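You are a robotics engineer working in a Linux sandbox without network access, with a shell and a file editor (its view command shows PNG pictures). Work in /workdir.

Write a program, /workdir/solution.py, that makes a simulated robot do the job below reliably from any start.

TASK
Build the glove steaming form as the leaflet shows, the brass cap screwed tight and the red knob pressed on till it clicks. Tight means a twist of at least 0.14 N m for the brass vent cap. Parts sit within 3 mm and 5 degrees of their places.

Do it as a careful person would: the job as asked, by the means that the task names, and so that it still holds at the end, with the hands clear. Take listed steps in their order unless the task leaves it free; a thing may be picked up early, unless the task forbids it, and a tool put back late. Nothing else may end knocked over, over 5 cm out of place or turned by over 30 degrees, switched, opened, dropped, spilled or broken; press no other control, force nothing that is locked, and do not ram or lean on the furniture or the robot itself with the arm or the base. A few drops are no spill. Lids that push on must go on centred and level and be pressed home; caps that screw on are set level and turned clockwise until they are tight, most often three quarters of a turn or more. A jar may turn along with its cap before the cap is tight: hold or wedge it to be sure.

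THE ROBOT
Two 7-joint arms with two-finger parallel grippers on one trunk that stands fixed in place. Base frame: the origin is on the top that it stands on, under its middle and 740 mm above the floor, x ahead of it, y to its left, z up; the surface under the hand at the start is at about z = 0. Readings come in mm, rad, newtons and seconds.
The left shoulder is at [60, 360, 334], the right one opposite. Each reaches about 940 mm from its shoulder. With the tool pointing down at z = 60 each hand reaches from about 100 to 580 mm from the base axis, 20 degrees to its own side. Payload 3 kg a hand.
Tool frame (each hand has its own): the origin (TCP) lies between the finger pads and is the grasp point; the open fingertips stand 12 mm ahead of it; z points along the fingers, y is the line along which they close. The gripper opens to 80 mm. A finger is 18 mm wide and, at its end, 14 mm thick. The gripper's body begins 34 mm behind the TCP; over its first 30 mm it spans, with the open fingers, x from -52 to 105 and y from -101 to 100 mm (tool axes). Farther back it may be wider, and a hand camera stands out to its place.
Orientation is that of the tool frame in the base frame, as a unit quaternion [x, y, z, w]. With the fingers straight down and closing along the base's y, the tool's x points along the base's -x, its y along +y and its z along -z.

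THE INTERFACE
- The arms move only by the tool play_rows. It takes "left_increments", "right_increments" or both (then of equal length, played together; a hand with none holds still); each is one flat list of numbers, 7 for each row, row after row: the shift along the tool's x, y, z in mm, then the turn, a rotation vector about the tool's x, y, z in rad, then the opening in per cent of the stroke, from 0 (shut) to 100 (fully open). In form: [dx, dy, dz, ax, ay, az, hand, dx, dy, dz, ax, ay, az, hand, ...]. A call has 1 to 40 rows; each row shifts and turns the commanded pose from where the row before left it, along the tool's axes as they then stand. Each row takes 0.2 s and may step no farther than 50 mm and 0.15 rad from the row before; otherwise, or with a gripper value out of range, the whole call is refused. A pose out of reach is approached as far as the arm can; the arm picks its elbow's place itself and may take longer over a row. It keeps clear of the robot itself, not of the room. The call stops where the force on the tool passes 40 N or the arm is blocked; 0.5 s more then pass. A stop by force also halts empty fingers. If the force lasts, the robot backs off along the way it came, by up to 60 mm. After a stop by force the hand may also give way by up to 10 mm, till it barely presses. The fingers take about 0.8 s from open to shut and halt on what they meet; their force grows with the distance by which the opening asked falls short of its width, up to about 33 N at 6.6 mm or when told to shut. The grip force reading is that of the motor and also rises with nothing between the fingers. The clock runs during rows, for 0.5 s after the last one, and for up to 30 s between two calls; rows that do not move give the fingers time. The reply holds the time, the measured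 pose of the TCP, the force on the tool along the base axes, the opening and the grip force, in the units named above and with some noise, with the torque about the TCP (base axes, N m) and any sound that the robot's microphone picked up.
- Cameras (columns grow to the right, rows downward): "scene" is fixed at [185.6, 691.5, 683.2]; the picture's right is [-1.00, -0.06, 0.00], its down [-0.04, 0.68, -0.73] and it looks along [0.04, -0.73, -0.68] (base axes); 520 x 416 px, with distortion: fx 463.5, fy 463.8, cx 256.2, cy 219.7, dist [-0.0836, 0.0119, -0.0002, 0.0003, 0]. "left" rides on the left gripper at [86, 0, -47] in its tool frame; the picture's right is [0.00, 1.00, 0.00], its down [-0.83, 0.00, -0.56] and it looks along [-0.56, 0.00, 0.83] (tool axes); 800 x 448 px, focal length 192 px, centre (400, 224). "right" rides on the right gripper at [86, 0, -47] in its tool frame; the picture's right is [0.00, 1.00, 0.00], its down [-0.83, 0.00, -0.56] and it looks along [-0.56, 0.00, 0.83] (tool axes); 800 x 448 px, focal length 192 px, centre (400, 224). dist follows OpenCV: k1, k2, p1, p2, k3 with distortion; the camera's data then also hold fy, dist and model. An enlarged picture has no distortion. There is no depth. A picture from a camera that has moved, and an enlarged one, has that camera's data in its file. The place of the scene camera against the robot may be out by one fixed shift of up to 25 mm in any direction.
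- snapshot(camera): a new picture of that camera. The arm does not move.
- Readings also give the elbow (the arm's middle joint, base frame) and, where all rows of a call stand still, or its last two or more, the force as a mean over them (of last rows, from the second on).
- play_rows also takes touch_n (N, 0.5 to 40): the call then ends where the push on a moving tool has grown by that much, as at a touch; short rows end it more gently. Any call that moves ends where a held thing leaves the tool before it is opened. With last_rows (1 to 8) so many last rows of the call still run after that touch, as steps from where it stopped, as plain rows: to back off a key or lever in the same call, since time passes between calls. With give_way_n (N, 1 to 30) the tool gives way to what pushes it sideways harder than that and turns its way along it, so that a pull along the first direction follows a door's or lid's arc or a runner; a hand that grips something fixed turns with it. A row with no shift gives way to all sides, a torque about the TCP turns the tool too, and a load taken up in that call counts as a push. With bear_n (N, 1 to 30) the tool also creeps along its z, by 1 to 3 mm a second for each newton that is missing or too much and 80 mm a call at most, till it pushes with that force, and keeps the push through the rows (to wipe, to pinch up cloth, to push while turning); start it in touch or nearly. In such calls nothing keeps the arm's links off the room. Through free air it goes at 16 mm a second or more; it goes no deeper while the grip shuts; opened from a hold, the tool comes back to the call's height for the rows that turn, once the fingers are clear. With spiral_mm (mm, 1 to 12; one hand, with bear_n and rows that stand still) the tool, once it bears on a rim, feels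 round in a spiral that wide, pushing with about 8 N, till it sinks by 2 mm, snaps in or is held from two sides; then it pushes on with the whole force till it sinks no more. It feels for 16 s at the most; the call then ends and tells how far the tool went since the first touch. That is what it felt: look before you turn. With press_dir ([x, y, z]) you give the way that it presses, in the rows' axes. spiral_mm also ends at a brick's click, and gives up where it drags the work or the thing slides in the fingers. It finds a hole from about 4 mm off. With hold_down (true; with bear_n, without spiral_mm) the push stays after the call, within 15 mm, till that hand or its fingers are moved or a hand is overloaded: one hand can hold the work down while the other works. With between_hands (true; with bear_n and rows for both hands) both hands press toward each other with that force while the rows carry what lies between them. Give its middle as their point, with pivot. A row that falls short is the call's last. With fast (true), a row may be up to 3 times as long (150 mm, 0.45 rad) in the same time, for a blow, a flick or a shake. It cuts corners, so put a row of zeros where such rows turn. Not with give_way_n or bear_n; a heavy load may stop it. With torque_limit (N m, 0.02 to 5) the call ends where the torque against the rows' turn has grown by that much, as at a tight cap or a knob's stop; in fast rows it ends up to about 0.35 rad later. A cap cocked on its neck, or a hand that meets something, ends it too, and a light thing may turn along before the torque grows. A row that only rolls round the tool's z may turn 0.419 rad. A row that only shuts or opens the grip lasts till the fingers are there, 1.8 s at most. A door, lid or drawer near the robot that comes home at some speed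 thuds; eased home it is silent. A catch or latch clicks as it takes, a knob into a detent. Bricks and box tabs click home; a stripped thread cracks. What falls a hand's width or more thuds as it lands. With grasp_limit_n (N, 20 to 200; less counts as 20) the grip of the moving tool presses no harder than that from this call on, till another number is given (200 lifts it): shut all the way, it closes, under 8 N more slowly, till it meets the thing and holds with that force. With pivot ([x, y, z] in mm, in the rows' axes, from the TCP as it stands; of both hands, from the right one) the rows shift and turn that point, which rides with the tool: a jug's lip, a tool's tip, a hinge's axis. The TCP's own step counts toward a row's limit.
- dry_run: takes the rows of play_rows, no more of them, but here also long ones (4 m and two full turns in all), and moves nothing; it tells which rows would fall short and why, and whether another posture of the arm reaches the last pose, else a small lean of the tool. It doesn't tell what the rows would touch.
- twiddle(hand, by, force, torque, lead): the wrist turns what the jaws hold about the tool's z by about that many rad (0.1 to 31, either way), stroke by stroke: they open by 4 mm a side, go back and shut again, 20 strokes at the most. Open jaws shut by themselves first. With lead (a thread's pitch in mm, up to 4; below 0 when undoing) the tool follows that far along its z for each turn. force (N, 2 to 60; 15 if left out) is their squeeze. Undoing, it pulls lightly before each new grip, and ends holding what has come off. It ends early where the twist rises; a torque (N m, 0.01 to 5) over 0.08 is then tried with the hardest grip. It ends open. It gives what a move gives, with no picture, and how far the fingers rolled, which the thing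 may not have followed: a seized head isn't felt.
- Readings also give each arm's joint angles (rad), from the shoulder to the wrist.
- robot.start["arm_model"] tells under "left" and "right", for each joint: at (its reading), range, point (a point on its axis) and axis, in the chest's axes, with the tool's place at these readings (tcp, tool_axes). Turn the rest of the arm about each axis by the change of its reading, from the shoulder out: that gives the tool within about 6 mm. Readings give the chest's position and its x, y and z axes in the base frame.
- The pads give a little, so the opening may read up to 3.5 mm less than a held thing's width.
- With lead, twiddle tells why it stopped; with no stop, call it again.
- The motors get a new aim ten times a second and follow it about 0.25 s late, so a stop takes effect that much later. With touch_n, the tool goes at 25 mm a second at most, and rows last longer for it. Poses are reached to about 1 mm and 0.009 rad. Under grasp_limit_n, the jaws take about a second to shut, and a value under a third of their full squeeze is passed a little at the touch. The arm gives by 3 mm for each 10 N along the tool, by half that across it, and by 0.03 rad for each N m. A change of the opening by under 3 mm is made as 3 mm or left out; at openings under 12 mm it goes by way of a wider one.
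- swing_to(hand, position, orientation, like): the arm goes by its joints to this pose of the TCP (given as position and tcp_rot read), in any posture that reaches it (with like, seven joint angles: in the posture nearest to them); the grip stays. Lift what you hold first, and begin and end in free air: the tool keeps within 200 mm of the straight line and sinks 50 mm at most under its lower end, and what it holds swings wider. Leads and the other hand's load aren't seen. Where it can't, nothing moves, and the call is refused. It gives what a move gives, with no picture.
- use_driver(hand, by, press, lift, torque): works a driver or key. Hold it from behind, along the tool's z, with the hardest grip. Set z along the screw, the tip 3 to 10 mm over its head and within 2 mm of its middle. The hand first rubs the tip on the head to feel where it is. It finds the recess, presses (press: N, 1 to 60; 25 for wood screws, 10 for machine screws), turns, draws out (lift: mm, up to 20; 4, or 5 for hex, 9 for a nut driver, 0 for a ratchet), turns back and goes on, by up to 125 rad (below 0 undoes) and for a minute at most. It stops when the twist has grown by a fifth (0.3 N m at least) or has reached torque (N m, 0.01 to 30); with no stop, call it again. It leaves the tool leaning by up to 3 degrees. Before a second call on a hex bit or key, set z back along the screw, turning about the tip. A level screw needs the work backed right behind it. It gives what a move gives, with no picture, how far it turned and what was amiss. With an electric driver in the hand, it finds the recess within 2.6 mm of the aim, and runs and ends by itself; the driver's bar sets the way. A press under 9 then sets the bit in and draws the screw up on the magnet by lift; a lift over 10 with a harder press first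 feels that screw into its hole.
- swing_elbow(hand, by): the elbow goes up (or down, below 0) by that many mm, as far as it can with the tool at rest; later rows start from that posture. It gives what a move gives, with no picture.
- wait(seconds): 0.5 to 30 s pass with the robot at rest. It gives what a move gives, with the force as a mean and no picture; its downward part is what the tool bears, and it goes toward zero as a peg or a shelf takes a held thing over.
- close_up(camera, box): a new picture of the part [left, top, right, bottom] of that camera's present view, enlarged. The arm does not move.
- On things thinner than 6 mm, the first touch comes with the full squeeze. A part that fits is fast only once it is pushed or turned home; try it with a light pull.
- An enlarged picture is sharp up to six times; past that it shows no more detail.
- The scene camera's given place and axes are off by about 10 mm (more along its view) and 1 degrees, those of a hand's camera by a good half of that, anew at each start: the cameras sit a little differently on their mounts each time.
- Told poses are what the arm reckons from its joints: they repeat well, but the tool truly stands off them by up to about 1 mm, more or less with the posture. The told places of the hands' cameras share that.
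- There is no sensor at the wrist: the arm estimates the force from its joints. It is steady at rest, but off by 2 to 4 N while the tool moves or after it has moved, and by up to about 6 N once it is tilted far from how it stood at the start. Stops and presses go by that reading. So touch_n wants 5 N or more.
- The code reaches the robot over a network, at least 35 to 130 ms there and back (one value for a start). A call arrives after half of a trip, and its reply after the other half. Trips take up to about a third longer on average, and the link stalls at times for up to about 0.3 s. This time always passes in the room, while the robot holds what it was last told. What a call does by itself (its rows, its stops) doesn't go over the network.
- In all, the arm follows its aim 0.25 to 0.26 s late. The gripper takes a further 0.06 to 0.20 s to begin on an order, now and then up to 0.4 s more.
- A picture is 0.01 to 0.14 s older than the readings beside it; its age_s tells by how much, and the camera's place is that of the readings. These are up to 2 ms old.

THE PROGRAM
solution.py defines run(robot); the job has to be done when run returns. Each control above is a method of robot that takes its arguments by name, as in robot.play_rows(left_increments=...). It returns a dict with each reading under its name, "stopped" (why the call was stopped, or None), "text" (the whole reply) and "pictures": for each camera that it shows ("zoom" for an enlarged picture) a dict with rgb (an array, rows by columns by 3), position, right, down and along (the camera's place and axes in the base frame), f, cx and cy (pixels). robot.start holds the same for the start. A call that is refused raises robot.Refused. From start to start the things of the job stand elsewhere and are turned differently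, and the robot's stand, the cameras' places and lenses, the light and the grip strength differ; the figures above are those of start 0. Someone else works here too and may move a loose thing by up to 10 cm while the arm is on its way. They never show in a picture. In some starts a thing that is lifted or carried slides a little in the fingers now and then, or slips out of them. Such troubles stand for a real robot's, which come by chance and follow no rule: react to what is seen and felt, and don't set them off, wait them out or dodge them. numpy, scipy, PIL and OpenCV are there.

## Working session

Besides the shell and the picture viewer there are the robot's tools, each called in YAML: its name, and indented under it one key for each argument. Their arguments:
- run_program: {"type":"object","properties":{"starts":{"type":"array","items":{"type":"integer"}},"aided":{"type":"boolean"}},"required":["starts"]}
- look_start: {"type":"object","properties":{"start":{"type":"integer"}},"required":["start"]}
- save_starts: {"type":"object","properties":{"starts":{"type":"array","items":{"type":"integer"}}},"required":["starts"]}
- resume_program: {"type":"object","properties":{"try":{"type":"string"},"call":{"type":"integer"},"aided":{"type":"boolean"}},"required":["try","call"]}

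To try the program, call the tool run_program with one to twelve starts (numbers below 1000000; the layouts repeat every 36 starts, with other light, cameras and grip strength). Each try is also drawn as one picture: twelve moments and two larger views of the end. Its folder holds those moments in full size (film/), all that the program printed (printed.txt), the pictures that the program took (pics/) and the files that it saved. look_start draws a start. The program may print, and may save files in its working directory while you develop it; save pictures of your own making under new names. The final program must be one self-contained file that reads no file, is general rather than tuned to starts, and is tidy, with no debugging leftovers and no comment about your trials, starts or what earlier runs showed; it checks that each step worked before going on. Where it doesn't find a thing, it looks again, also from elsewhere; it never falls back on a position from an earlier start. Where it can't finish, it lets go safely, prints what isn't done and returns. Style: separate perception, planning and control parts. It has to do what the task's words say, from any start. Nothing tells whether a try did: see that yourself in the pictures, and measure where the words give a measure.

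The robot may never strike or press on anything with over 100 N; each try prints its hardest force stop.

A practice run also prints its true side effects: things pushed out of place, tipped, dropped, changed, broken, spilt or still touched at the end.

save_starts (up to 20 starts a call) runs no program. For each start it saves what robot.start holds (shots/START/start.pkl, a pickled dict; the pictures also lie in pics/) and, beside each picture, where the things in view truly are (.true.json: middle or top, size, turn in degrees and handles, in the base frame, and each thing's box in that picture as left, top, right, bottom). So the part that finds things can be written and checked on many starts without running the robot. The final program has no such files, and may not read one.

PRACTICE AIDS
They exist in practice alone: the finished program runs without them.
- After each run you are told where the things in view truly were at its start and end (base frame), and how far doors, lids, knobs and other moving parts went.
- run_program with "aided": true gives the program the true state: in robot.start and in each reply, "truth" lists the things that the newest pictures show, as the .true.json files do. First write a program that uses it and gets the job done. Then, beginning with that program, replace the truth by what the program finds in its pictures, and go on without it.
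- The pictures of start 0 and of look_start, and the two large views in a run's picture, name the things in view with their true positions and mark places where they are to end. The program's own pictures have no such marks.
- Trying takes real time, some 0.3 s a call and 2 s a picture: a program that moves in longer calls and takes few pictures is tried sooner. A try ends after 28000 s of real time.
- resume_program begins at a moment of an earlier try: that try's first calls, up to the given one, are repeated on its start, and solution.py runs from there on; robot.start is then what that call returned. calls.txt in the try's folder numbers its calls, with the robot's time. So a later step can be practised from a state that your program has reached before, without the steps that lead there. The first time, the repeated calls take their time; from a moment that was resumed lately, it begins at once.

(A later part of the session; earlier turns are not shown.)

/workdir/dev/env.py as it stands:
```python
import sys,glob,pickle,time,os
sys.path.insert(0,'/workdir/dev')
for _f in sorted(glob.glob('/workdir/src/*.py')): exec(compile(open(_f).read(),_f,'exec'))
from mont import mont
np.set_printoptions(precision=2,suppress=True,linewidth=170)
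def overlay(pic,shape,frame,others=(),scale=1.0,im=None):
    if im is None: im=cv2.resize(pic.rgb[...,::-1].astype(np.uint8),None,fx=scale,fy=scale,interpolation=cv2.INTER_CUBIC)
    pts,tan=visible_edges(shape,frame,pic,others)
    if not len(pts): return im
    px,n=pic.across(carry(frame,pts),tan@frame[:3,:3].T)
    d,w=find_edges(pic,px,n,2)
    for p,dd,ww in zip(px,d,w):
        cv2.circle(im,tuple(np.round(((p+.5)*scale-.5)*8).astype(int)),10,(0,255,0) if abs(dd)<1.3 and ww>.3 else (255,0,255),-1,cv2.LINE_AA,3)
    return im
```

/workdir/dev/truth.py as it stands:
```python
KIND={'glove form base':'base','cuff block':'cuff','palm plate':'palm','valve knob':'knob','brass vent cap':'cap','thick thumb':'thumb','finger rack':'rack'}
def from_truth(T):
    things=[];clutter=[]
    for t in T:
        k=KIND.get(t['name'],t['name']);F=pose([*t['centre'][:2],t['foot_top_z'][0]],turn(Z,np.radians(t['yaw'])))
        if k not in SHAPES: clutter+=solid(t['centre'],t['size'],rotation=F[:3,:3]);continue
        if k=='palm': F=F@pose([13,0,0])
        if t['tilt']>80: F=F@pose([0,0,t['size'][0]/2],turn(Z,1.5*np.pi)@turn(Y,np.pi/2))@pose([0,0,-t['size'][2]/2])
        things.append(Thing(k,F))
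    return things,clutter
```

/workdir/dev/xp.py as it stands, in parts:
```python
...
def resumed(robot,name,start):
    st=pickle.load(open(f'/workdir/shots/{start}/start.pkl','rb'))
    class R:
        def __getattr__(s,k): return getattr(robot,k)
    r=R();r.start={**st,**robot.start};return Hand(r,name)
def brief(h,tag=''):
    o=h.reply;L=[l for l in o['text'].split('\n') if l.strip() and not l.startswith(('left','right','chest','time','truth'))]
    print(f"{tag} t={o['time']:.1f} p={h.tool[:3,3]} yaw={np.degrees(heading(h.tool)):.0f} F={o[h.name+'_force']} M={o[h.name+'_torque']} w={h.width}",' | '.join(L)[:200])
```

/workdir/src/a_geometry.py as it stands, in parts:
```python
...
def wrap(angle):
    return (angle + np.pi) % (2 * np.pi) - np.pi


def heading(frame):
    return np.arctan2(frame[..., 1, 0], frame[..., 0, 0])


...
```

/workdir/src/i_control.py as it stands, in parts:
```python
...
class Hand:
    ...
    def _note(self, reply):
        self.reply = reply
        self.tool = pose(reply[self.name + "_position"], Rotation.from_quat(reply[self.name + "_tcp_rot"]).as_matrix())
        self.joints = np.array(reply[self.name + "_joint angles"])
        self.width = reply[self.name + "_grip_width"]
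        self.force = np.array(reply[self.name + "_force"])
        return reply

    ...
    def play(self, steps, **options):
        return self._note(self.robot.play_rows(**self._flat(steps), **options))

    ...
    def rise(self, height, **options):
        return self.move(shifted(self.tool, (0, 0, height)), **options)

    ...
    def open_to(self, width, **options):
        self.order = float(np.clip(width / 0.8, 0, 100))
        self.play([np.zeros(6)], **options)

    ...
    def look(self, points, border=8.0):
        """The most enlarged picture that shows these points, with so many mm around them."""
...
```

```bash
cd /workdir; cat >> dev/xp.py <<'E'
def tru(h,*names):
    o=h.robot.close_up(camera=h.name,box=[200,100,600,424]) 
    return [(t['name'][:5],t['centre'],t['yaw'],t['tilt']) for t in o['truth'] if any(n in t['name'] for n in names)]
E
cat > solution.py <<'E'
exec(open('/workdir/dev/xp.py').read())
def run(robot):
    h=resumed(robot,'right',2);h.order=0;Z6=np.zeros(6)
    print(tru(h,'cap','base'));y0=heading(h.tool)
    for k in range(14):
        h._note(robot.twiddle(hand='right',by=1.0,force=15,torque=.2,lead=1.5));brief(h,'tw');h.order=h.width/.8;print('    ',tru(h,'cap','base'))
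        stop='twist' in h.reply['text']
        d=wrap(heading(h.tool)-y0);h.play([np.r_[0,0,0,0,0,d/3]]*3)
        if stop: break
    h.open_to(0,grasp_limit_n=20);brief(h,'shut')
    for i in range(10):
        h.play([np.r_[0,0,0,0,0,.04]]*2+[Z6]*2);brief(h,'turn');print('    ',tru(h,'cap','base'))
    h.open_to(40);brief(h,'open');h.rise(40);h.look([392,299,40],25)
E
```

```text
(no output)
```

resume_program:
  try: "013_start2"
  call: 22
  aided: true

```text
start 2: the program ran to its end; ended at 157 s after 67 calls; force stops 0; side effects: none; picture: runs/016_start2/film.png
truly, at the start (base frame, mm): glove form base middle [347.0, 234.0, 49.0], turned 85.0 degrees; cuff block middle [341.0, -9.0, 23.0], turned -116.0 degrees; palm plate middle [135.0, 65.0, 41.0], turned 7.0 degrees; medium finger middle [360.0, -340.0, 46.0], turned -89.0 degrees; long finger middle [356.0, -160.0, 53.0], turned -89.0 degrees; medium finger middle [358.0, -250.0, 46.0], turned -89.0 degrees; short finger middle [411.0, -91.0, 31.0], turned 45.0 degrees; thick thumb middle [258.0, -157.0, 11.0], turned 45.0 degrees; valve knob middle [262.0, -256.0, 9.0], turned 103.0 degrees; brass vent cap middle [502.0, -70.0, 8.0], turned 139.0 degrees; leaflet middle [576.0, 361.0, 133.0], turned -96.0 degrees; banded glove pair middle [590.0, -329.0, 30.0], turned -86.0 degrees; finger rack middle [358.0, -250.0, 11.0], turned -89.0 degrees; banded glove pair middle [591.0, -331.0, 10.0], turned -84.0 degrees; banded glove pair middle [582.0, -486.0, 30.0], turned -91.0 degrees; banded glove pair middle [577.0, -479.0, 10.0], turned -97.0 degrees
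truly, at the end (base frame, mm): glove form base middle [347.0, 234.0, 49.0], turned 85.0 degrees; cuff block middle [341.0, -9.0, 23.0], turned -116.0 degrees; palm plate middle [135.0, 65.0, 41.0], turned 7.0 degrees; short finger middle [411.0, -91.0, 31.0], turned 45.0 degrees; thick thumb middle [258.0, -157.0, 11.0], turned 45.0 degrees; valve knob middle [262.0, -256.0, 9.0], turned 103.0 degrees; brass vent cap middle [392.0, 299.0, 39.0], turned 32.0 degrees; leaflet middle [576.0, 361.0, 133.0], turned -96.0 degrees
.0, 234.0, 49.0], 85.0, 0), ('brass', [392.0, 299.0, 40.0], -168.0, 0)]
tw t=128.1 p=[392.1 298.7  47.7] yaw=-32 F=[0.1, -0.7, 0.4] M=[0.18, 0.08, -0.02] w=42.1 fingers rolled: 0.995 | strokes: 1
     [('glove', [347.0, 234.0, 49.0], 85.0, 0), ('brass', [392.0, 299.0, 40.0], 135.0, 0)]
tw t=135.7 p=[392.4 298.6  47.6] yaw=-32 F=[0.1, -0.7, -0.7] M=[0.15, -0.01, 0.11] w=42.4 fingers rolled: 0.995 | strokes: 1
     [('glove', [347.0, 234.0, 49.0], 85.0, 0), ('brass', [392.0, 299.0, 39.0], 77.0, 0)]
shut t=138.2 p=[392.4 298.7  47.5] yaw=26 F=[0.2, 1.0, -0.8] M=[-0.26, 0.04, 0.06] w=27.4 
turn t=139.6 p=[392.4 298.7  47.5] yaw=21 F=[1.0, -0.4, -0.7] M=[-0.14, 0.12, 0.07] w=27.4 
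     [('glove', [347.0, 234.0, 49.0], 85.0, 0), ('brass', [392.0, 299.0, 39.0], 73.0, 0)]
turn t=141.0 p=[392.4 298.7  47.5] yaw=17 F=[-0.7, 0.9, -0.8] M=[-0.2, -0.1, 0.05] w=27.4 
     [('glove', [347.0, 234.0, 49.0], 85.0, 0), ('brass', [392.0, 299.0, 39.0], 68.0, 0)]
turn t=142.4 p=[392.4 298.6  47.5] yaw=12 F=[-1.1, 1.4, -0.4] M=[-0.09, -0.11, 0.04] w=27.4 
     [('glove', [347.0, 234.0, 49.0], 85.0, 0), ('brass', [392.0, 299.0, 39.0], 64.0, 0)]
turn t=144.5 p=[392.4 298.6  47.5] yaw=7 F=[-0.4, 0.3, 0.2] M=[0.11, -0.16, 0.08] w=27.4 
     [('glove', [347.0, 234.0, 49.0], 85.0, 0), ('brass', [392.0, 299.0, 39.0], 59.0, 0)]
turn t=146.7 p=[392.4 298.6  47.4] yaw=3 F=[-0.5, 0.0, 0.5] M=[0.16, -0.18, 0.07] w=27.4 
     [('glove', [347.0, 234.0, 49.0], 85.0, 0), ('brass', [392.0, 299.0, 39.0], 55.0, 0)]
turn t=148.1 p=[392.4 298.6  47.4] yaw=-1 F=[0.7, 0.5, -2.5] M=[0.12, -0.09, 0.06] w=27.4 
     [('glove', [347.0, 234.0, 49.0], 85.0, 0), ('brass', [392.0, 299.0, 39.0], 50.0, 0)]
turn t=149.5 p=[392.4 298.6  47.4] yaw=-6 F=[-0.3, -0.1, -2.2] M=[0.12, -0.11, 0.12] w=27.4 
     [('glove', [347.0, 234.0, 49.0], 85.0, 0), ('brass', [392.0, 299.0, 39.0], 46.0, 0)]
turn t=150.9 p=[392.4 298.6  47.4] yaw=-11 F=[0.4, -0.3, -3.6] M=[0.19, 0.04, 0.17] w=27.4 
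     [('glove', [347.0, 234.0, 49.0], 85.0, 0), ('brass', [392.0, 299.0, 39.0], 41.0, 0)]
turn t=152.3 p=[392.4 298.6  47.4] yaw=-16 F=[-0.4, 0.4, -5.4] M=[0.04, -0.13, 0.19] w=27.4 
     [('glove', [347.0, 234.0, 49.0], 85.0, 0), ('brass', [392.0, 299.0, 39.0], 36.0, 0)]
turn t=153.7 p=[392.4 298.6  47.4] yaw=-20 F=[-1.0, 0.6, -4.1] M=[0.22, -0.06, 0.17] w=27.4 
     [('glove', [347.0, 234.0, 49.0], 85.0, 0), ('brass', [392.0, 299.0, 39.0], 32.0, 0)]
open t=155.5 p=[392.2 298.9  47.7] yaw=-20 F=[0.2, 0.5, 0.7] M=[0.15, 0.0, 0.19] w=40.5
```

```bash
cd /workdir; cut -c1-220 $(ls -d runs/* | tail -1)/printed.txt | head -32
```

```text
[('glove', [347.0, 234.0, 49.0], 85.0, 0), ('brass', [392.0, 299.0, 43.0], 161.0, 0)]
tw t=33.5 p=[392.6 298.4  48.9] yaw=-32 F=[-0.6, -0.6, -1.0] M=[0.19, -0.11, -0.04] w=42.6 fingers rolled: 0.995 | strokes: 1
     [('glove', [347.0, 234.0, 49.0], 85.0, 0), ('brass', [392.0, 299.0, 42.0], 103.0, 0)]
tw t=41.5 p=[392.3 298.6  49.1] yaw=-32 F=[0.1, 0.1, -0.9] M=[0.06, 0.04, -0.04] w=42.3 fingers rolled: 0.995 | strokes: 1
     [('glove', [347.0, 234.0, 49.0], 85.0, 0), ('brass', [392.0, 299.0, 42.0], 46.0, 0)]
tw t=49.4 p=[392.3 298.6  48.9] yaw=-32 F=[0.0, -1.5, -0.5] M=[0.17, 0.0, 0.14] w=42.4 fingers rolled: 0.995 | strokes: 1
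     [('glove', [347.0, 234.0, 49.0], 85.0, 0), ('brass', [392.0, 299.0, 42.0], -12.0, 0)]
tw t=56.9 p=[392.3 298.6  48.3] yaw=-31 F=[0.1, -0.8, -0.7] M=[0.04, 0.02, 0.13] w=42.6 fingers rolled: 0.995 | strokes: 1
     [('glove', [347.0, 234.0, 49.0], 85.0, 0), ('brass', [392.0, 299.0, 42.0], -68.0, 0)]
tw t=64.8 p=[392.4 298.5  48.3] yaw=-32 F=[-0.1, -1.4, -1.3] M=[0.19, -0.02, 0.01] w=42.6 fingers rolled: 0.995 | strokes: 1
     [('glove', [347.0, 234.0, 49.0], 85.0, 0), ('brass', [392.0, 299.0, 41.0], -126.0, 0)]
tw t=72.9 p=[391.7 298.8  47.7] yaw=-31 F=[0.2, 0.3, 0.3] M=[0.04, -0.08, 0.06] w=42.4 fingers rolled: 0.995 | strokes: 1
     [('glove', [347.0, 234.0, 49.0], 85.0, 0), ('brass', [392.0, 299.0, 41.0], 177.0, 0)]
tw t=80.8 p=[392.1 298.6  47.5] yaw=-32 F=[-0.4, -0.5, -0.5] M=[0.08, -0.12, 0.11] w=42.4 fingers rolled: 0.995 | strokes: 1
     [('glove', [347.0, 234.0, 49.0], 85.0, 0), ('brass', [392.0, 299.0, 41.0], 119.0, 0)]
tw t=88.6 p=[392.6 299.1  48.1] yaw=-32 F=[0.5, -0.2, -1.4] M=[0.01, 0.0, 0.14] w=42.6 fingers rolled: 0.995 | strokes: 1
     [('glove', [347.0, 234.0, 49.0], 85.0, 0), ('brass', [392.0, 299.0, 41.0], 62.0, 0)]
tw t=96.2 p=[392.5 298.8  48. ] yaw=-32 F=[-1.9, 0.7, 0.0] M=[0.02, -0.13, 0.05] w=42.4 fingers rolled: 0.995 | strokes: 1
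     [('glove', [347.0, 234.0, 49.0], 85.0, 0), ('brass', [392.0, 299.0, 40.0], 4.0, 0)]
tw t=104.0 p=[392.2 298.8  48.6] yaw=-32 F=[0.4, 0.1, 0.8] M=[0.07, -0.01, 0.03] w=42.4 fingers rolled: 0.995 | strokes: 1
     [('glove', [347.0, 234.0, 49.0], 85.0, 0), ('brass', [392.0, 299.0, 40.0], -53.0, 0)]
tw t=112.1 p=[391.9 298.8  48.2] yaw=-32 F=[-0.7, -1.5, 0.3] M=[0.05, -0.13, 0.16] w=42.3 fingers rolled: 0.995 | strokes: 1
     [('glove', [347.0, 234.0, 49.0], 85.0, 0), ('brass', [392.0, 299.0, 40.0], -111.0, 0)]
tw t=120.0 p=[392.2 298.6  48. ] yaw=-31 F=[0.6, 0.5, 0.4] M=[-0.08, 0.06, 0.0] w=42.6 fingers rolled: 0.995 | strokes: 1
     [('glove', [347.0, 234.0, 49.0], 85.0, 0), ('brass', [392.0, 299.0, 40.0], -168.0, 0)]
tw t=128.1 p=[392.1 298.7  47.7] yaw=-32 F=[0.1, -0.7, 0.4] M=[0.18, 0.08, -0.02] w=42.1 fingers rolled: 0.995 | strokes: 1
     [('glove', [347.0, 234.0, 49.0], 85.0, 0), ('brass', [392.0, 299.0, 40.0], 135.0, 0)]
tw t=135.7 p=[392.4 298.6  47.6] yaw=-32 F=[0.1, -0.7, -0.7] M=[0.15, -0.01, 0.11] w=42.4 fingers rolled: 0.995 | strokes: 1
     [('glove', [347.0, 234.0, 49.0], 85.0, 0), ('brass', [392.0, 299.0, 39.0], 77.0, 0)]
shut t=138.2 p=[392.4 298.7  47.5] yaw=26 F=[0.2, 1.0, -0.8] M=[-0.26, 0.04, 0.06] w=27.4 
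turn t=139.6 p=[392.4 298.7  47.5] yaw=21 F=[1.0, -0.4, -0.7] M=[-0.14, 0.12, 0.07] w=27.4 
     [('glove', [347.0, 234.0, 49.0], 85.0, 0), ('brass', [392.0, 299.0, 39.0], 73.0, 0)]
```

```bash
cd /workdir; ls; ls src dev; wc -l src/*.py dev/*.py
```

```text
dev
pics
runs
shots
solution.py
src
start0
dev:
__pycache__
base_cam.pkl
base_tcp.pkl
bundle.py
cal.pkl
env.py
l1.png
l2.png
last.sh
lay.py
lib.py
m.png
m2.png
mont.py
mount_left.pkl
mount_right.pkl
st.pkl
t0.py
t_base.py
t_cal.py
t_fing.py
t_kin.py
t_parts.py
t_plan.py
t_plan2.py
tri.py
truth.py
xp.py

src:
a_geometry.py
b_shapes.py
c_parts.py
d_vision.py
f_kinematics.py
g_room.py
h_grasps.py
i_control.py
   84 src/a_geometry.py
  115 src/b_shapes.py
  146 src/c_parts.py
  160 src/d_vision.py
  108 src/f_kinematics.py
  175 src/g_room.py
  120 src/h_grasps.py
   96 src/i_control.py
   85 dev/bundle.py
   14 dev/env.py
   29 dev/lay.py
   78 dev/lib.py
   13 dev/mont.py
   12 dev/t0.py
   26 dev/t_base.py
   25 dev/t_cal.py
   24 dev/t_fing.py
   21 dev/t_kin.py
   52 dev/t_parts.py
   14 dev/t_plan.py
   20 dev/t_plan2.py
   11 dev/tri.py
   10 dev/truth.py
   61 dev/xp.py
 1499 total
```

```bash
cd /workdir; cat src/a_geometry.py src/b_shapes.py src/c_parts.py
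```

```text
import cv2
import numpy as np
from scipy.sparse.csgraph import dijkstra
from scipy.spatial.transform import Rotation

# =============================================================================
# Geometry (mm and rad; a pose is a 4 x 4 matrix)
# =============================================================================

X, Y, Z = np.eye(3)
DOWN = np.diag([-1.0, 1.0, -1.0])       # fingers down, camera looking along the base's x
HANDS = ("left", "right")


def unit(v):
    v = np.asarray(v, float)
    return v / np.maximum(np.linalg.norm(v, axis=-1, keepdims=True), 1e-12)


def turn(axis, angle):
    """Rotation matrices about one axis, for one angle or an array of them."""
    k = np.cross(np.eye(3), axis)
    angle = np.asarray(angle, float)[..., None, None]
    return np.eye(3) + np.sin(angle) * k + (1 - np.cos(angle)) * (k @ k)


def pose(place=(0, 0, 0), rotation=np.eye(3)):
    place, rotation = np.asarray(place, float), np.asarray(rotation, float)
    out = np.zeros(np.broadcast_shapes(place.shape[:-1], rotation.shape[:-2]) + (4, 4))
    out[..., :3, :3], out[..., :3, 3], out[..., 3, 3] = rotation, place, 1.0
    return out


def inverse(frame):
    back = np.swapaxes(frame[..., :3, :3], -1, -2)
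    return pose(-(back @ frame[..., :3, 3:])[..., 0], back)


def carry(frame, points):
    """Points given in a frame (or a stack of frames), in that frame's parent."""
    points = np.asarray(points, float)
    if points.ndim == 1:
        return frame[..., :3, :3] @ points + frame[..., :3, 3]
    return points @ np.swapaxes(frame[..., :3, :3], -1, -2) + frame[..., None, :3, 3]


def shifted(frame, by):
    out = np.array(frame)
    out[..., :3, 3] += by
    return out


def nudge(step):
    """The pose for a shift and a rotation vector."""
    return pose(step[:3], Rotation.from_rotvec(step[3:]).as_matrix())


def difference(frame, other):
    """Shift and rotation vector from one pose to another, in the first one's axes."""
    rel = inverse(frame) @ other
    return np.r_[rel[:3, 3], Rotation.from_matrix(rel[:3, :3]).as_rotvec()]


def between(first, last, shares):
    step = difference(first, last)
    return np.array([first @ nudge(step * share) for share in shares])


def angle_between(a, b):
    return np.arccos(np.clip(np.sum(unit(a) * unit(b), -1), -1, 1))


def wrap(angle):
    return (angle + np.pi) % (2 * np.pi) - np.pi


def heading(frame):
    return np.arctan2(frame[..., 1, 0], frame[..., 0, 0])


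def grid(*axes):
    """Every combination of the values, one row for each."""
    return np.stack(np.meshgrid(*axes, indexing="ij"), -1).reshape(-1, len(axes)).astype(float)


# =============================================================================
# Shapes: solids (for clearance and hiding) and edges (for seeing)
# =============================================================================


def solid(centre, size, corner=0.0, edge=0.0, rotation=np.eye(3)):
    """A box whose upright corners and whose top and bottom edges may be rounded."""
    return [(pose(centre, rotation), np.array(size) / 2, corner, edge)]


def rod(x, y, low, high, diameter, edge=0.0):
    return solid((x, y, (low + high) / 2), (diameter, diameter, high - low), diameter / 2, edge)


def placed(frame, solids):
    return [(frame @ f, *rest) for f, *rest in solids]


def distance(solids, points, reach=np.inf):
    """Signed distance from each point to the nearest solid, where that is less than reach."""
    flat = points.reshape(-1, 3)
    out = np.full(len(flat), reach, float)
    if not len(flat):
        return out.reshape(points.shape[:-1])
    columns = np.ascontiguousarray(flat.T)
    low, high = columns.min(1), columns.max(1)
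    for frame, half, corner, edge in solids:
        centre, extent = frame[:3, 3], np.abs(frame[:3, :3]) @ half + reach
        if np.any(centre - extent > high) or np.any(centre + extent < low):
            continue
        near = np.flatnonzero(np.abs(columns[2] - centre[2]) < extent[2])
        for axis in (1, 0):
            near = near[np.abs(columns[axis, near] - centre[axis]) < extent[axis]]
        local = np.abs((flat[near] - centre) @ frame[:3, :3]) - half
        level = _outside(local[:, 0] + corner, local[:, 1] + corner) - corner
        out[near] = np.minimum(out[near], _outside(level + edge, local[:, 2] + edge) - edge)
    return out.reshape(points.shape[:-1])


def _outside(a, b):
    return np.hypot(np.maximum(a, 0), np.maximum(b, 0)) + np.minimum(np.maximum(a, b), 0)


# An edge is a set of rows: point, tangent and the radius by which the edge is rounded.

def line(start, end, count, radius=0.0):
    start, end = np.array(start, float), np.array(end, float)
    shares = (np.arange(count)[:, None] + 0.5) / count
    return np.c_[start + (end - start) * shares, np.tile(np.r_[unit(end - start), radius], (count, 1))]


def loop(corners, count, radius=0.0):
    return np.vstack([line(a, b, count, radius) for a, b in zip(corners, np.roll(corners, -1, 0))])


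def rectangle(x0, x1, y0, y1, z, count, radius=0.0):
    return loop([(x0, y0, z), (x1, y0, z), (x1, y1, z), (x0, y1, z)], count, radius)


def oval(x, y, z, length, width, count, radius=0.0, power=2.0):
    angles = (np.arange(count) + 0.5) * 2 * np.pi / count

    def at(a):
        span = (np.abs(np.cos(a)) ** power + np.abs(np.sin(a)) ** power) ** (-1 / power)
        return np.c_[x + span * np.cos(a) * length / 2, y + span * np.sin(a) * width / 2, np.full(count, z)]

    return np.c_[at(angles), unit(at(angles + 0.01) - at(angles - 0.01)), np.full(count, radius)]


def ring(x, y, z, diameter, count, radius=0.0):
    return oval(x, y, z, diameter - 2 * radius, diameter - 2 * radius, count, radius)


def ball(centre, diameter, count):
    k = np.arange(count) + 0.5
    height, angle = k / count, k * 2.39996
    level = np.sqrt(1 - height ** 2)
    return np.c_[np.tile(centre, (count, 1)), level * np.cos(angle), level * np.sin(angle), height,
                 np.full(count, diameter / 2)]


class Shape:
    """The solids and edges of a thing, in its own frame."""

    def __init__(self, solids, edges):
        self.solids, self.edges = solids, np.vstack(edges)

    def at(self, frame):
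        edges = np.c_[carry(frame, self.edges[:, :3]), self.edges[:, 3:6] @ frame[:3, :3].T, self.edges[:, 6]]
        return Shape(placed(frame, self.solids), [edges])

    def __add__(self, other):
        return Shape(self.solids + other.solids, [self.edges, other.edges])

    def rims(self, eye):
        """Each edge as the eye sees it: two sides of a rounded one."""
        rounded = np.flatnonzero(self.edges[:, 6] > 0)
        edges = self.edges[np.r_[:len(self.edges), rounded]]
        sides = np.r_[np.ones(len(self.edges)), -np.ones(len(rounded))][:, None]
        centres, tangents, radii = edges[:, :3], edges[:, 3:6], edges[:, 6:]
        sight = eye - centres
        across = sight - tangents * np.sum(sight * tangents, 1, keepdims=True)
        lean = np.minimum(radii / np.linalg.norm(across, axis=1, keepdims=True), 0.9)
        normals = sides * unit(np.cross(tangents, sight)) * np.sqrt(1 - lean ** 2) + unit(across) * lean
        return centres + radii * normals, tangents

    def in_sight(self, points, eye, others=()):
        """Which points are hidden neither by the shape itself nor by the other solids."""
        steps = np.r_[0.0, 0.8, 1.6, 3, 5, 8:50:4, 52:130:7]
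        rays = points[:, None] + unit(eye - points)[:, None] * steps[:, None]
        inside = steps < np.linalg.norm(eye - points, axis=1, keepdims=True) - 25
        seen = np.all((distance(self.solids, rays, 1.0) > -0.25) | ~inside, 1)
        return seen & np.all((distance(others, rays, 2.0) > 1.0) | ~inside, 1)



# =============================================================================
# The parts, as the leaflet shows them. Each frame lies in the middle of the
# part's underside; the base has its label toward -y and the thick post toward -x.
# =============================================================================

PLATE_TOP, POST_TOP, PEG = 24.0, 97.0, 16.0
POSTS = ((-14.0, 12.0), (15.0, 8.0))        # x and diameter
POST_ROW = 50.0
STEM, STUD = (-68.0, -40.0), (68.0, -40.0)
STEM_TOP, STUD_TOP = 42.0, 39.0
CUFF_HEIGHT, PALM_HEIGHT, STEP_HEIGHT, RACK_HEIGHT = 45.0, 82.0, 40.0, 22.0
SOCKETS, THUMB_SOCKET = (-30.0, -10.0, 10.0, 30.0), -54.0
RACK_HOLES = (-90.0, -45.0, 0.0, 45.0, 90.0)


def hexagon(x, y, z, width, count):
    angles = np.pi / 2 + np.arange(6) * np.pi / 3
    return loop(np.c_[x + width / 3 ** 0.5 * np.cos(angles), y + width / 3 ** 0.5 * np.sin(angles), np.full(6, z)], count)


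def base_shape():
    solids = solid((0, 0, 12), (190, 150, 24), 4, 4)
    edges = [rectangle(-91, 91, -71, 71, 20, 14, 4), rectangle(-91, 91, -71, 71, 4, 6, 4),
             rectangle(-35.2, 35.2, -63.1, -53.1, 24.1, 6), line((-35, -41.1, 24.1), (35, -41.1, 24.1), 6)]
    for x, size in POSTS:
        solids += rod(x, POST_ROW, PLATE_TOP, POST_TOP, size - 0.3, 2.5)
        edges += [line((x, POST_ROW, 27), (x, POST_ROW, 93), 12, size / 2 - 0.15),
                  ring(x, POST_ROW, POST_TOP - 0.3, size - 3, 10), ring(x, POST_ROW, PLATE_TOP, size - 0.3, 8)]
    for (x, y), nut, shoulder, size, end, top in ((STEM, 14, 31.6, 5.8, 5, STEM_TOP), (STUD, 19.3, 29.6, 9.8, 7.7, STUD_TOP)):
        solids += rod(x, y, PLATE_TOP, shoulder, nut) + rod(x, y, PLATE_TOP, top - 0.3, size, 1.5)
        edges += [hexagon(x, y, shoulder, nut, 3), hexagon(x, y, PLATE_TOP, nut, 2), ring(x, y, top - 0.3, end, 8),
                  line((x, y, shoulder + 1), (x, y, top - 2), 3, size / 2)]
    return Shape(solids, edges)


def cuff_shape():
    solids = solid((0, 0, 22.5), (62, 30, 45), 13) + solid((0, 0, 10), (65, 35, 20), 16)
    edges = [oval(0, 0, CUFF_HEIGHT, 62.1, 30.1, 48, power=3), oval(0, 0, 0, 68, 38, 20, power=3)]
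    return Shape(solids, edges + [ring(x, 0, CUFF_HEIGHT, size + 0.4, 16) for x, size in POSTS])


def palm_shape():
    solids = (solid((0, 0, 58), (80.4, 24, 48), 1.2, 1.2) + solid((0, 0, 20), (62, 24, 40), 1.2, 1.2)
              + solid((-48, 0, 35), (35.6, 24, 10), 1.2, 1.2) + solid((-35, 0, 25), (30, 24, 14), 1.2, 1.2))
    edges = [rectangle(-39, 39, -10.8, 10.8, PALM_HEIGHT - 1.2, 10, 1.2), ring(THUMB_SOCKET, 0, STEP_HEIGHT, 8.5, 12),
             rectangle(-64.6, -39, -10.8, 10.8, STEP_HEIGHT - 1.2, 5, 1.2)]
    edges += [ring(x, 0, PALM_HEIGHT, 8.5, 12) for x in SOCKETS]
    for y in (-10.8, 10.8):
        edges += [line((x, y, 44), (x, y, 78), 4, 1.2) for x in (-39, 39)]
        edges += [line((39, y, 34), (29.5, y, 0), 4, 1.2), line((-64.6, y, 30.4), (-30.7, y, 1.2), 4, 1.2)]
    return Shape(solids, edges)


def digit_shape(size, length):
    solids = rod(0, 0, PEG, length - size / 2, size) + rod(0, 0, length - size, length, size, size / 2) + rod(0, 0, 0, PEG, 8, 1.5)
    return Shape(solids, [line((0, 0, PEG + 1), (0, 0, length - size / 2), 12, size / 2), ball((0, 0, length - size / 2), size, 26),
                          ring(0, 0, PEG, size, 14), line((0, 0, 2), (0, 0, PEG), 4, 3.9), ring(0, 0, 0.3, 6, 6)])


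def disc_shape(size, low, high, hub):
    return Shape(rod(0, 0, low, high, size, 1.2) + rod(0, 0, 0, high - 2, hub, 1.2),
                 [ring(0, 0, high - 1.2, size, 32, 1.2), ring(0, 0, low + 0.5, size, 24, 0.5),
                  line((0, 0, low + 2), (0, 0, high - 2), 3, size / 2)])


def rack_shape():
    return Shape(solid((0, 0, 11), (230, 50, RACK_HEIGHT)),
                 [rectangle(-115, 115, -25, 25, z, 14) for z in (0, RACK_HEIGHT)]
                 + [ring(x, 0, RACK_HEIGHT, 9.2, 10) for x in RACK_HOLES[1::2]])


def leaflet_shape():
    solids = []
    for side in (-1, 1):
        solids += solid((0, side * 45, 131), (420, 6, 280), rotation=turn(X, side * np.arctan2(96.5, 265)))
    return Shape(solids, [loop([(-210, -96.5, 0), (210, -96.5, 0), (210, 0, 265), (-210, 0, 265)], 24)])


def jaw_edges(opening):
    """The clear edges of the gripper's own two fingers, in the tool's frame."""
    edges = np.vstack([
        line((7.47, 1, 10.77), (7.47, 13.5, 10.77), 14), line((8.83, 9.44, -5), (8.83, 9.44, 6), 10),
        line((8.72, 14.38, -5), (8.72, 14.38, 6), 10), line((-8.77, 0.5, -5.51), (-8.77, 7.5, -5.51), 10),
        line((-8, 8.02, -5.96), (8, 8.02, -5.96), 12), line((-8.3, -0.03, -5.5), (-3.8, -0.03, -5.5), 5),
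        line((9.01, 16.39, -7.25), (10.19, 23.79, -20.08), 14), line((-9.06, 8.77, -7.32), (-10.05, 15.54, -19.1), 12)])
    edges[:, 1] += opening / 2
    return Shape([], [edges, edges * (1, -1, 1, 1, -1, 1, 1)])


def jaw_solids(opening):
    """What of the gripper can hide things from its camera."""
    solids = solid((0, 0, -70), (42, 204, 72))
    for side in (-1, 1):
        for y, z, size in ((7.2, 3, (17.5, 14.4, 18)), (14, -10, (19, 12, 9)), (19, -18, (21, 13, 9)), (19, -28, (21, 15, 12))):
            solids += solid((0, side * (opening / 2 + y), z), size)
    return solids


SHAPES = {
    "base": base_shape(), "rack": rack_shape(), "cuff": cuff_shape(), "palm": palm_shape(),
    "cap": disc_shape(28, 0, 16, 20), "knob": disc_shape(32, 6, 18, 14), "thumb": digit_shape(22, 70),
    "short finger": digit_shape(17, 63), "medium finger": digit_shape(17, 80), "long finger": digit_shape(17, 94),
    "leaflet": leaflet_shape(),
}
DIGITS = {"thumb": (22.0, 70.0), "short finger": (17.0, 63.0), "medium finger": (17.0, 80.0), "long finger": (17.0, 94.0)}
PALM_FOOT = PLATE_TOP + CUFF_HEIGHT
FINGER_FOOT = PALM_FOOT + PALM_HEIGHT - PEG

# The leaflet's steps: the kind of part, its place on the base, and how far above that it first meets the work.
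STEPS = [
    ("cap", (*STUD, 30.0), STUD_TOP - 30.0),
    ("knob", (*STEM, 32.0), STEM_TOP - 32.0),
    ("cuff", (0.0, POST_ROW, PLATE_TOP), POST_TOP - PLATE_TOP),
    ("palm", (0.0, POST_ROW, PALM_FOOT), POST_TOP - PALM_FOOT),
    ("thumb", (THUMB_SOCKET, POST_ROW, PALM_FOOT + STEP_HEIGHT - PEG), PEG),
    ("short finger", (SOCKETS[3], POST_ROW, FINGER_FOOT), PEG),
    ("medium finger", (SOCKETS[2], POST_ROW, FINGER_FOOT), PEG),
    ("medium finger", (SOCKETS[0], POST_ROW, FINGER_FOOT), PEG),
    ("long finger", (SOCKETS[1], POST_ROW, FINGER_FOOT), PEG),
]


class Thing:
    """A thing on the table, or a part on the base."""

    def __init__(self, kind, frame):
        self.kind, self.frame, self.shape = kind, frame, SHAPES[kind]

    @property
    def solids(self):
        return placed(self.frame, self.shape.solids)

    @property
    def middle(self):
        points = self.shape.edges[:, :3]
        return carry(self.frame, (points.min(0) + points.max(0)) / 2)

    @property
    def round(self):
        return self.kind in DIGITS or self.kind in ("cap", "knob")

    @property
    def upright(self):
        return self.frame[2, 2] > 0.95
```

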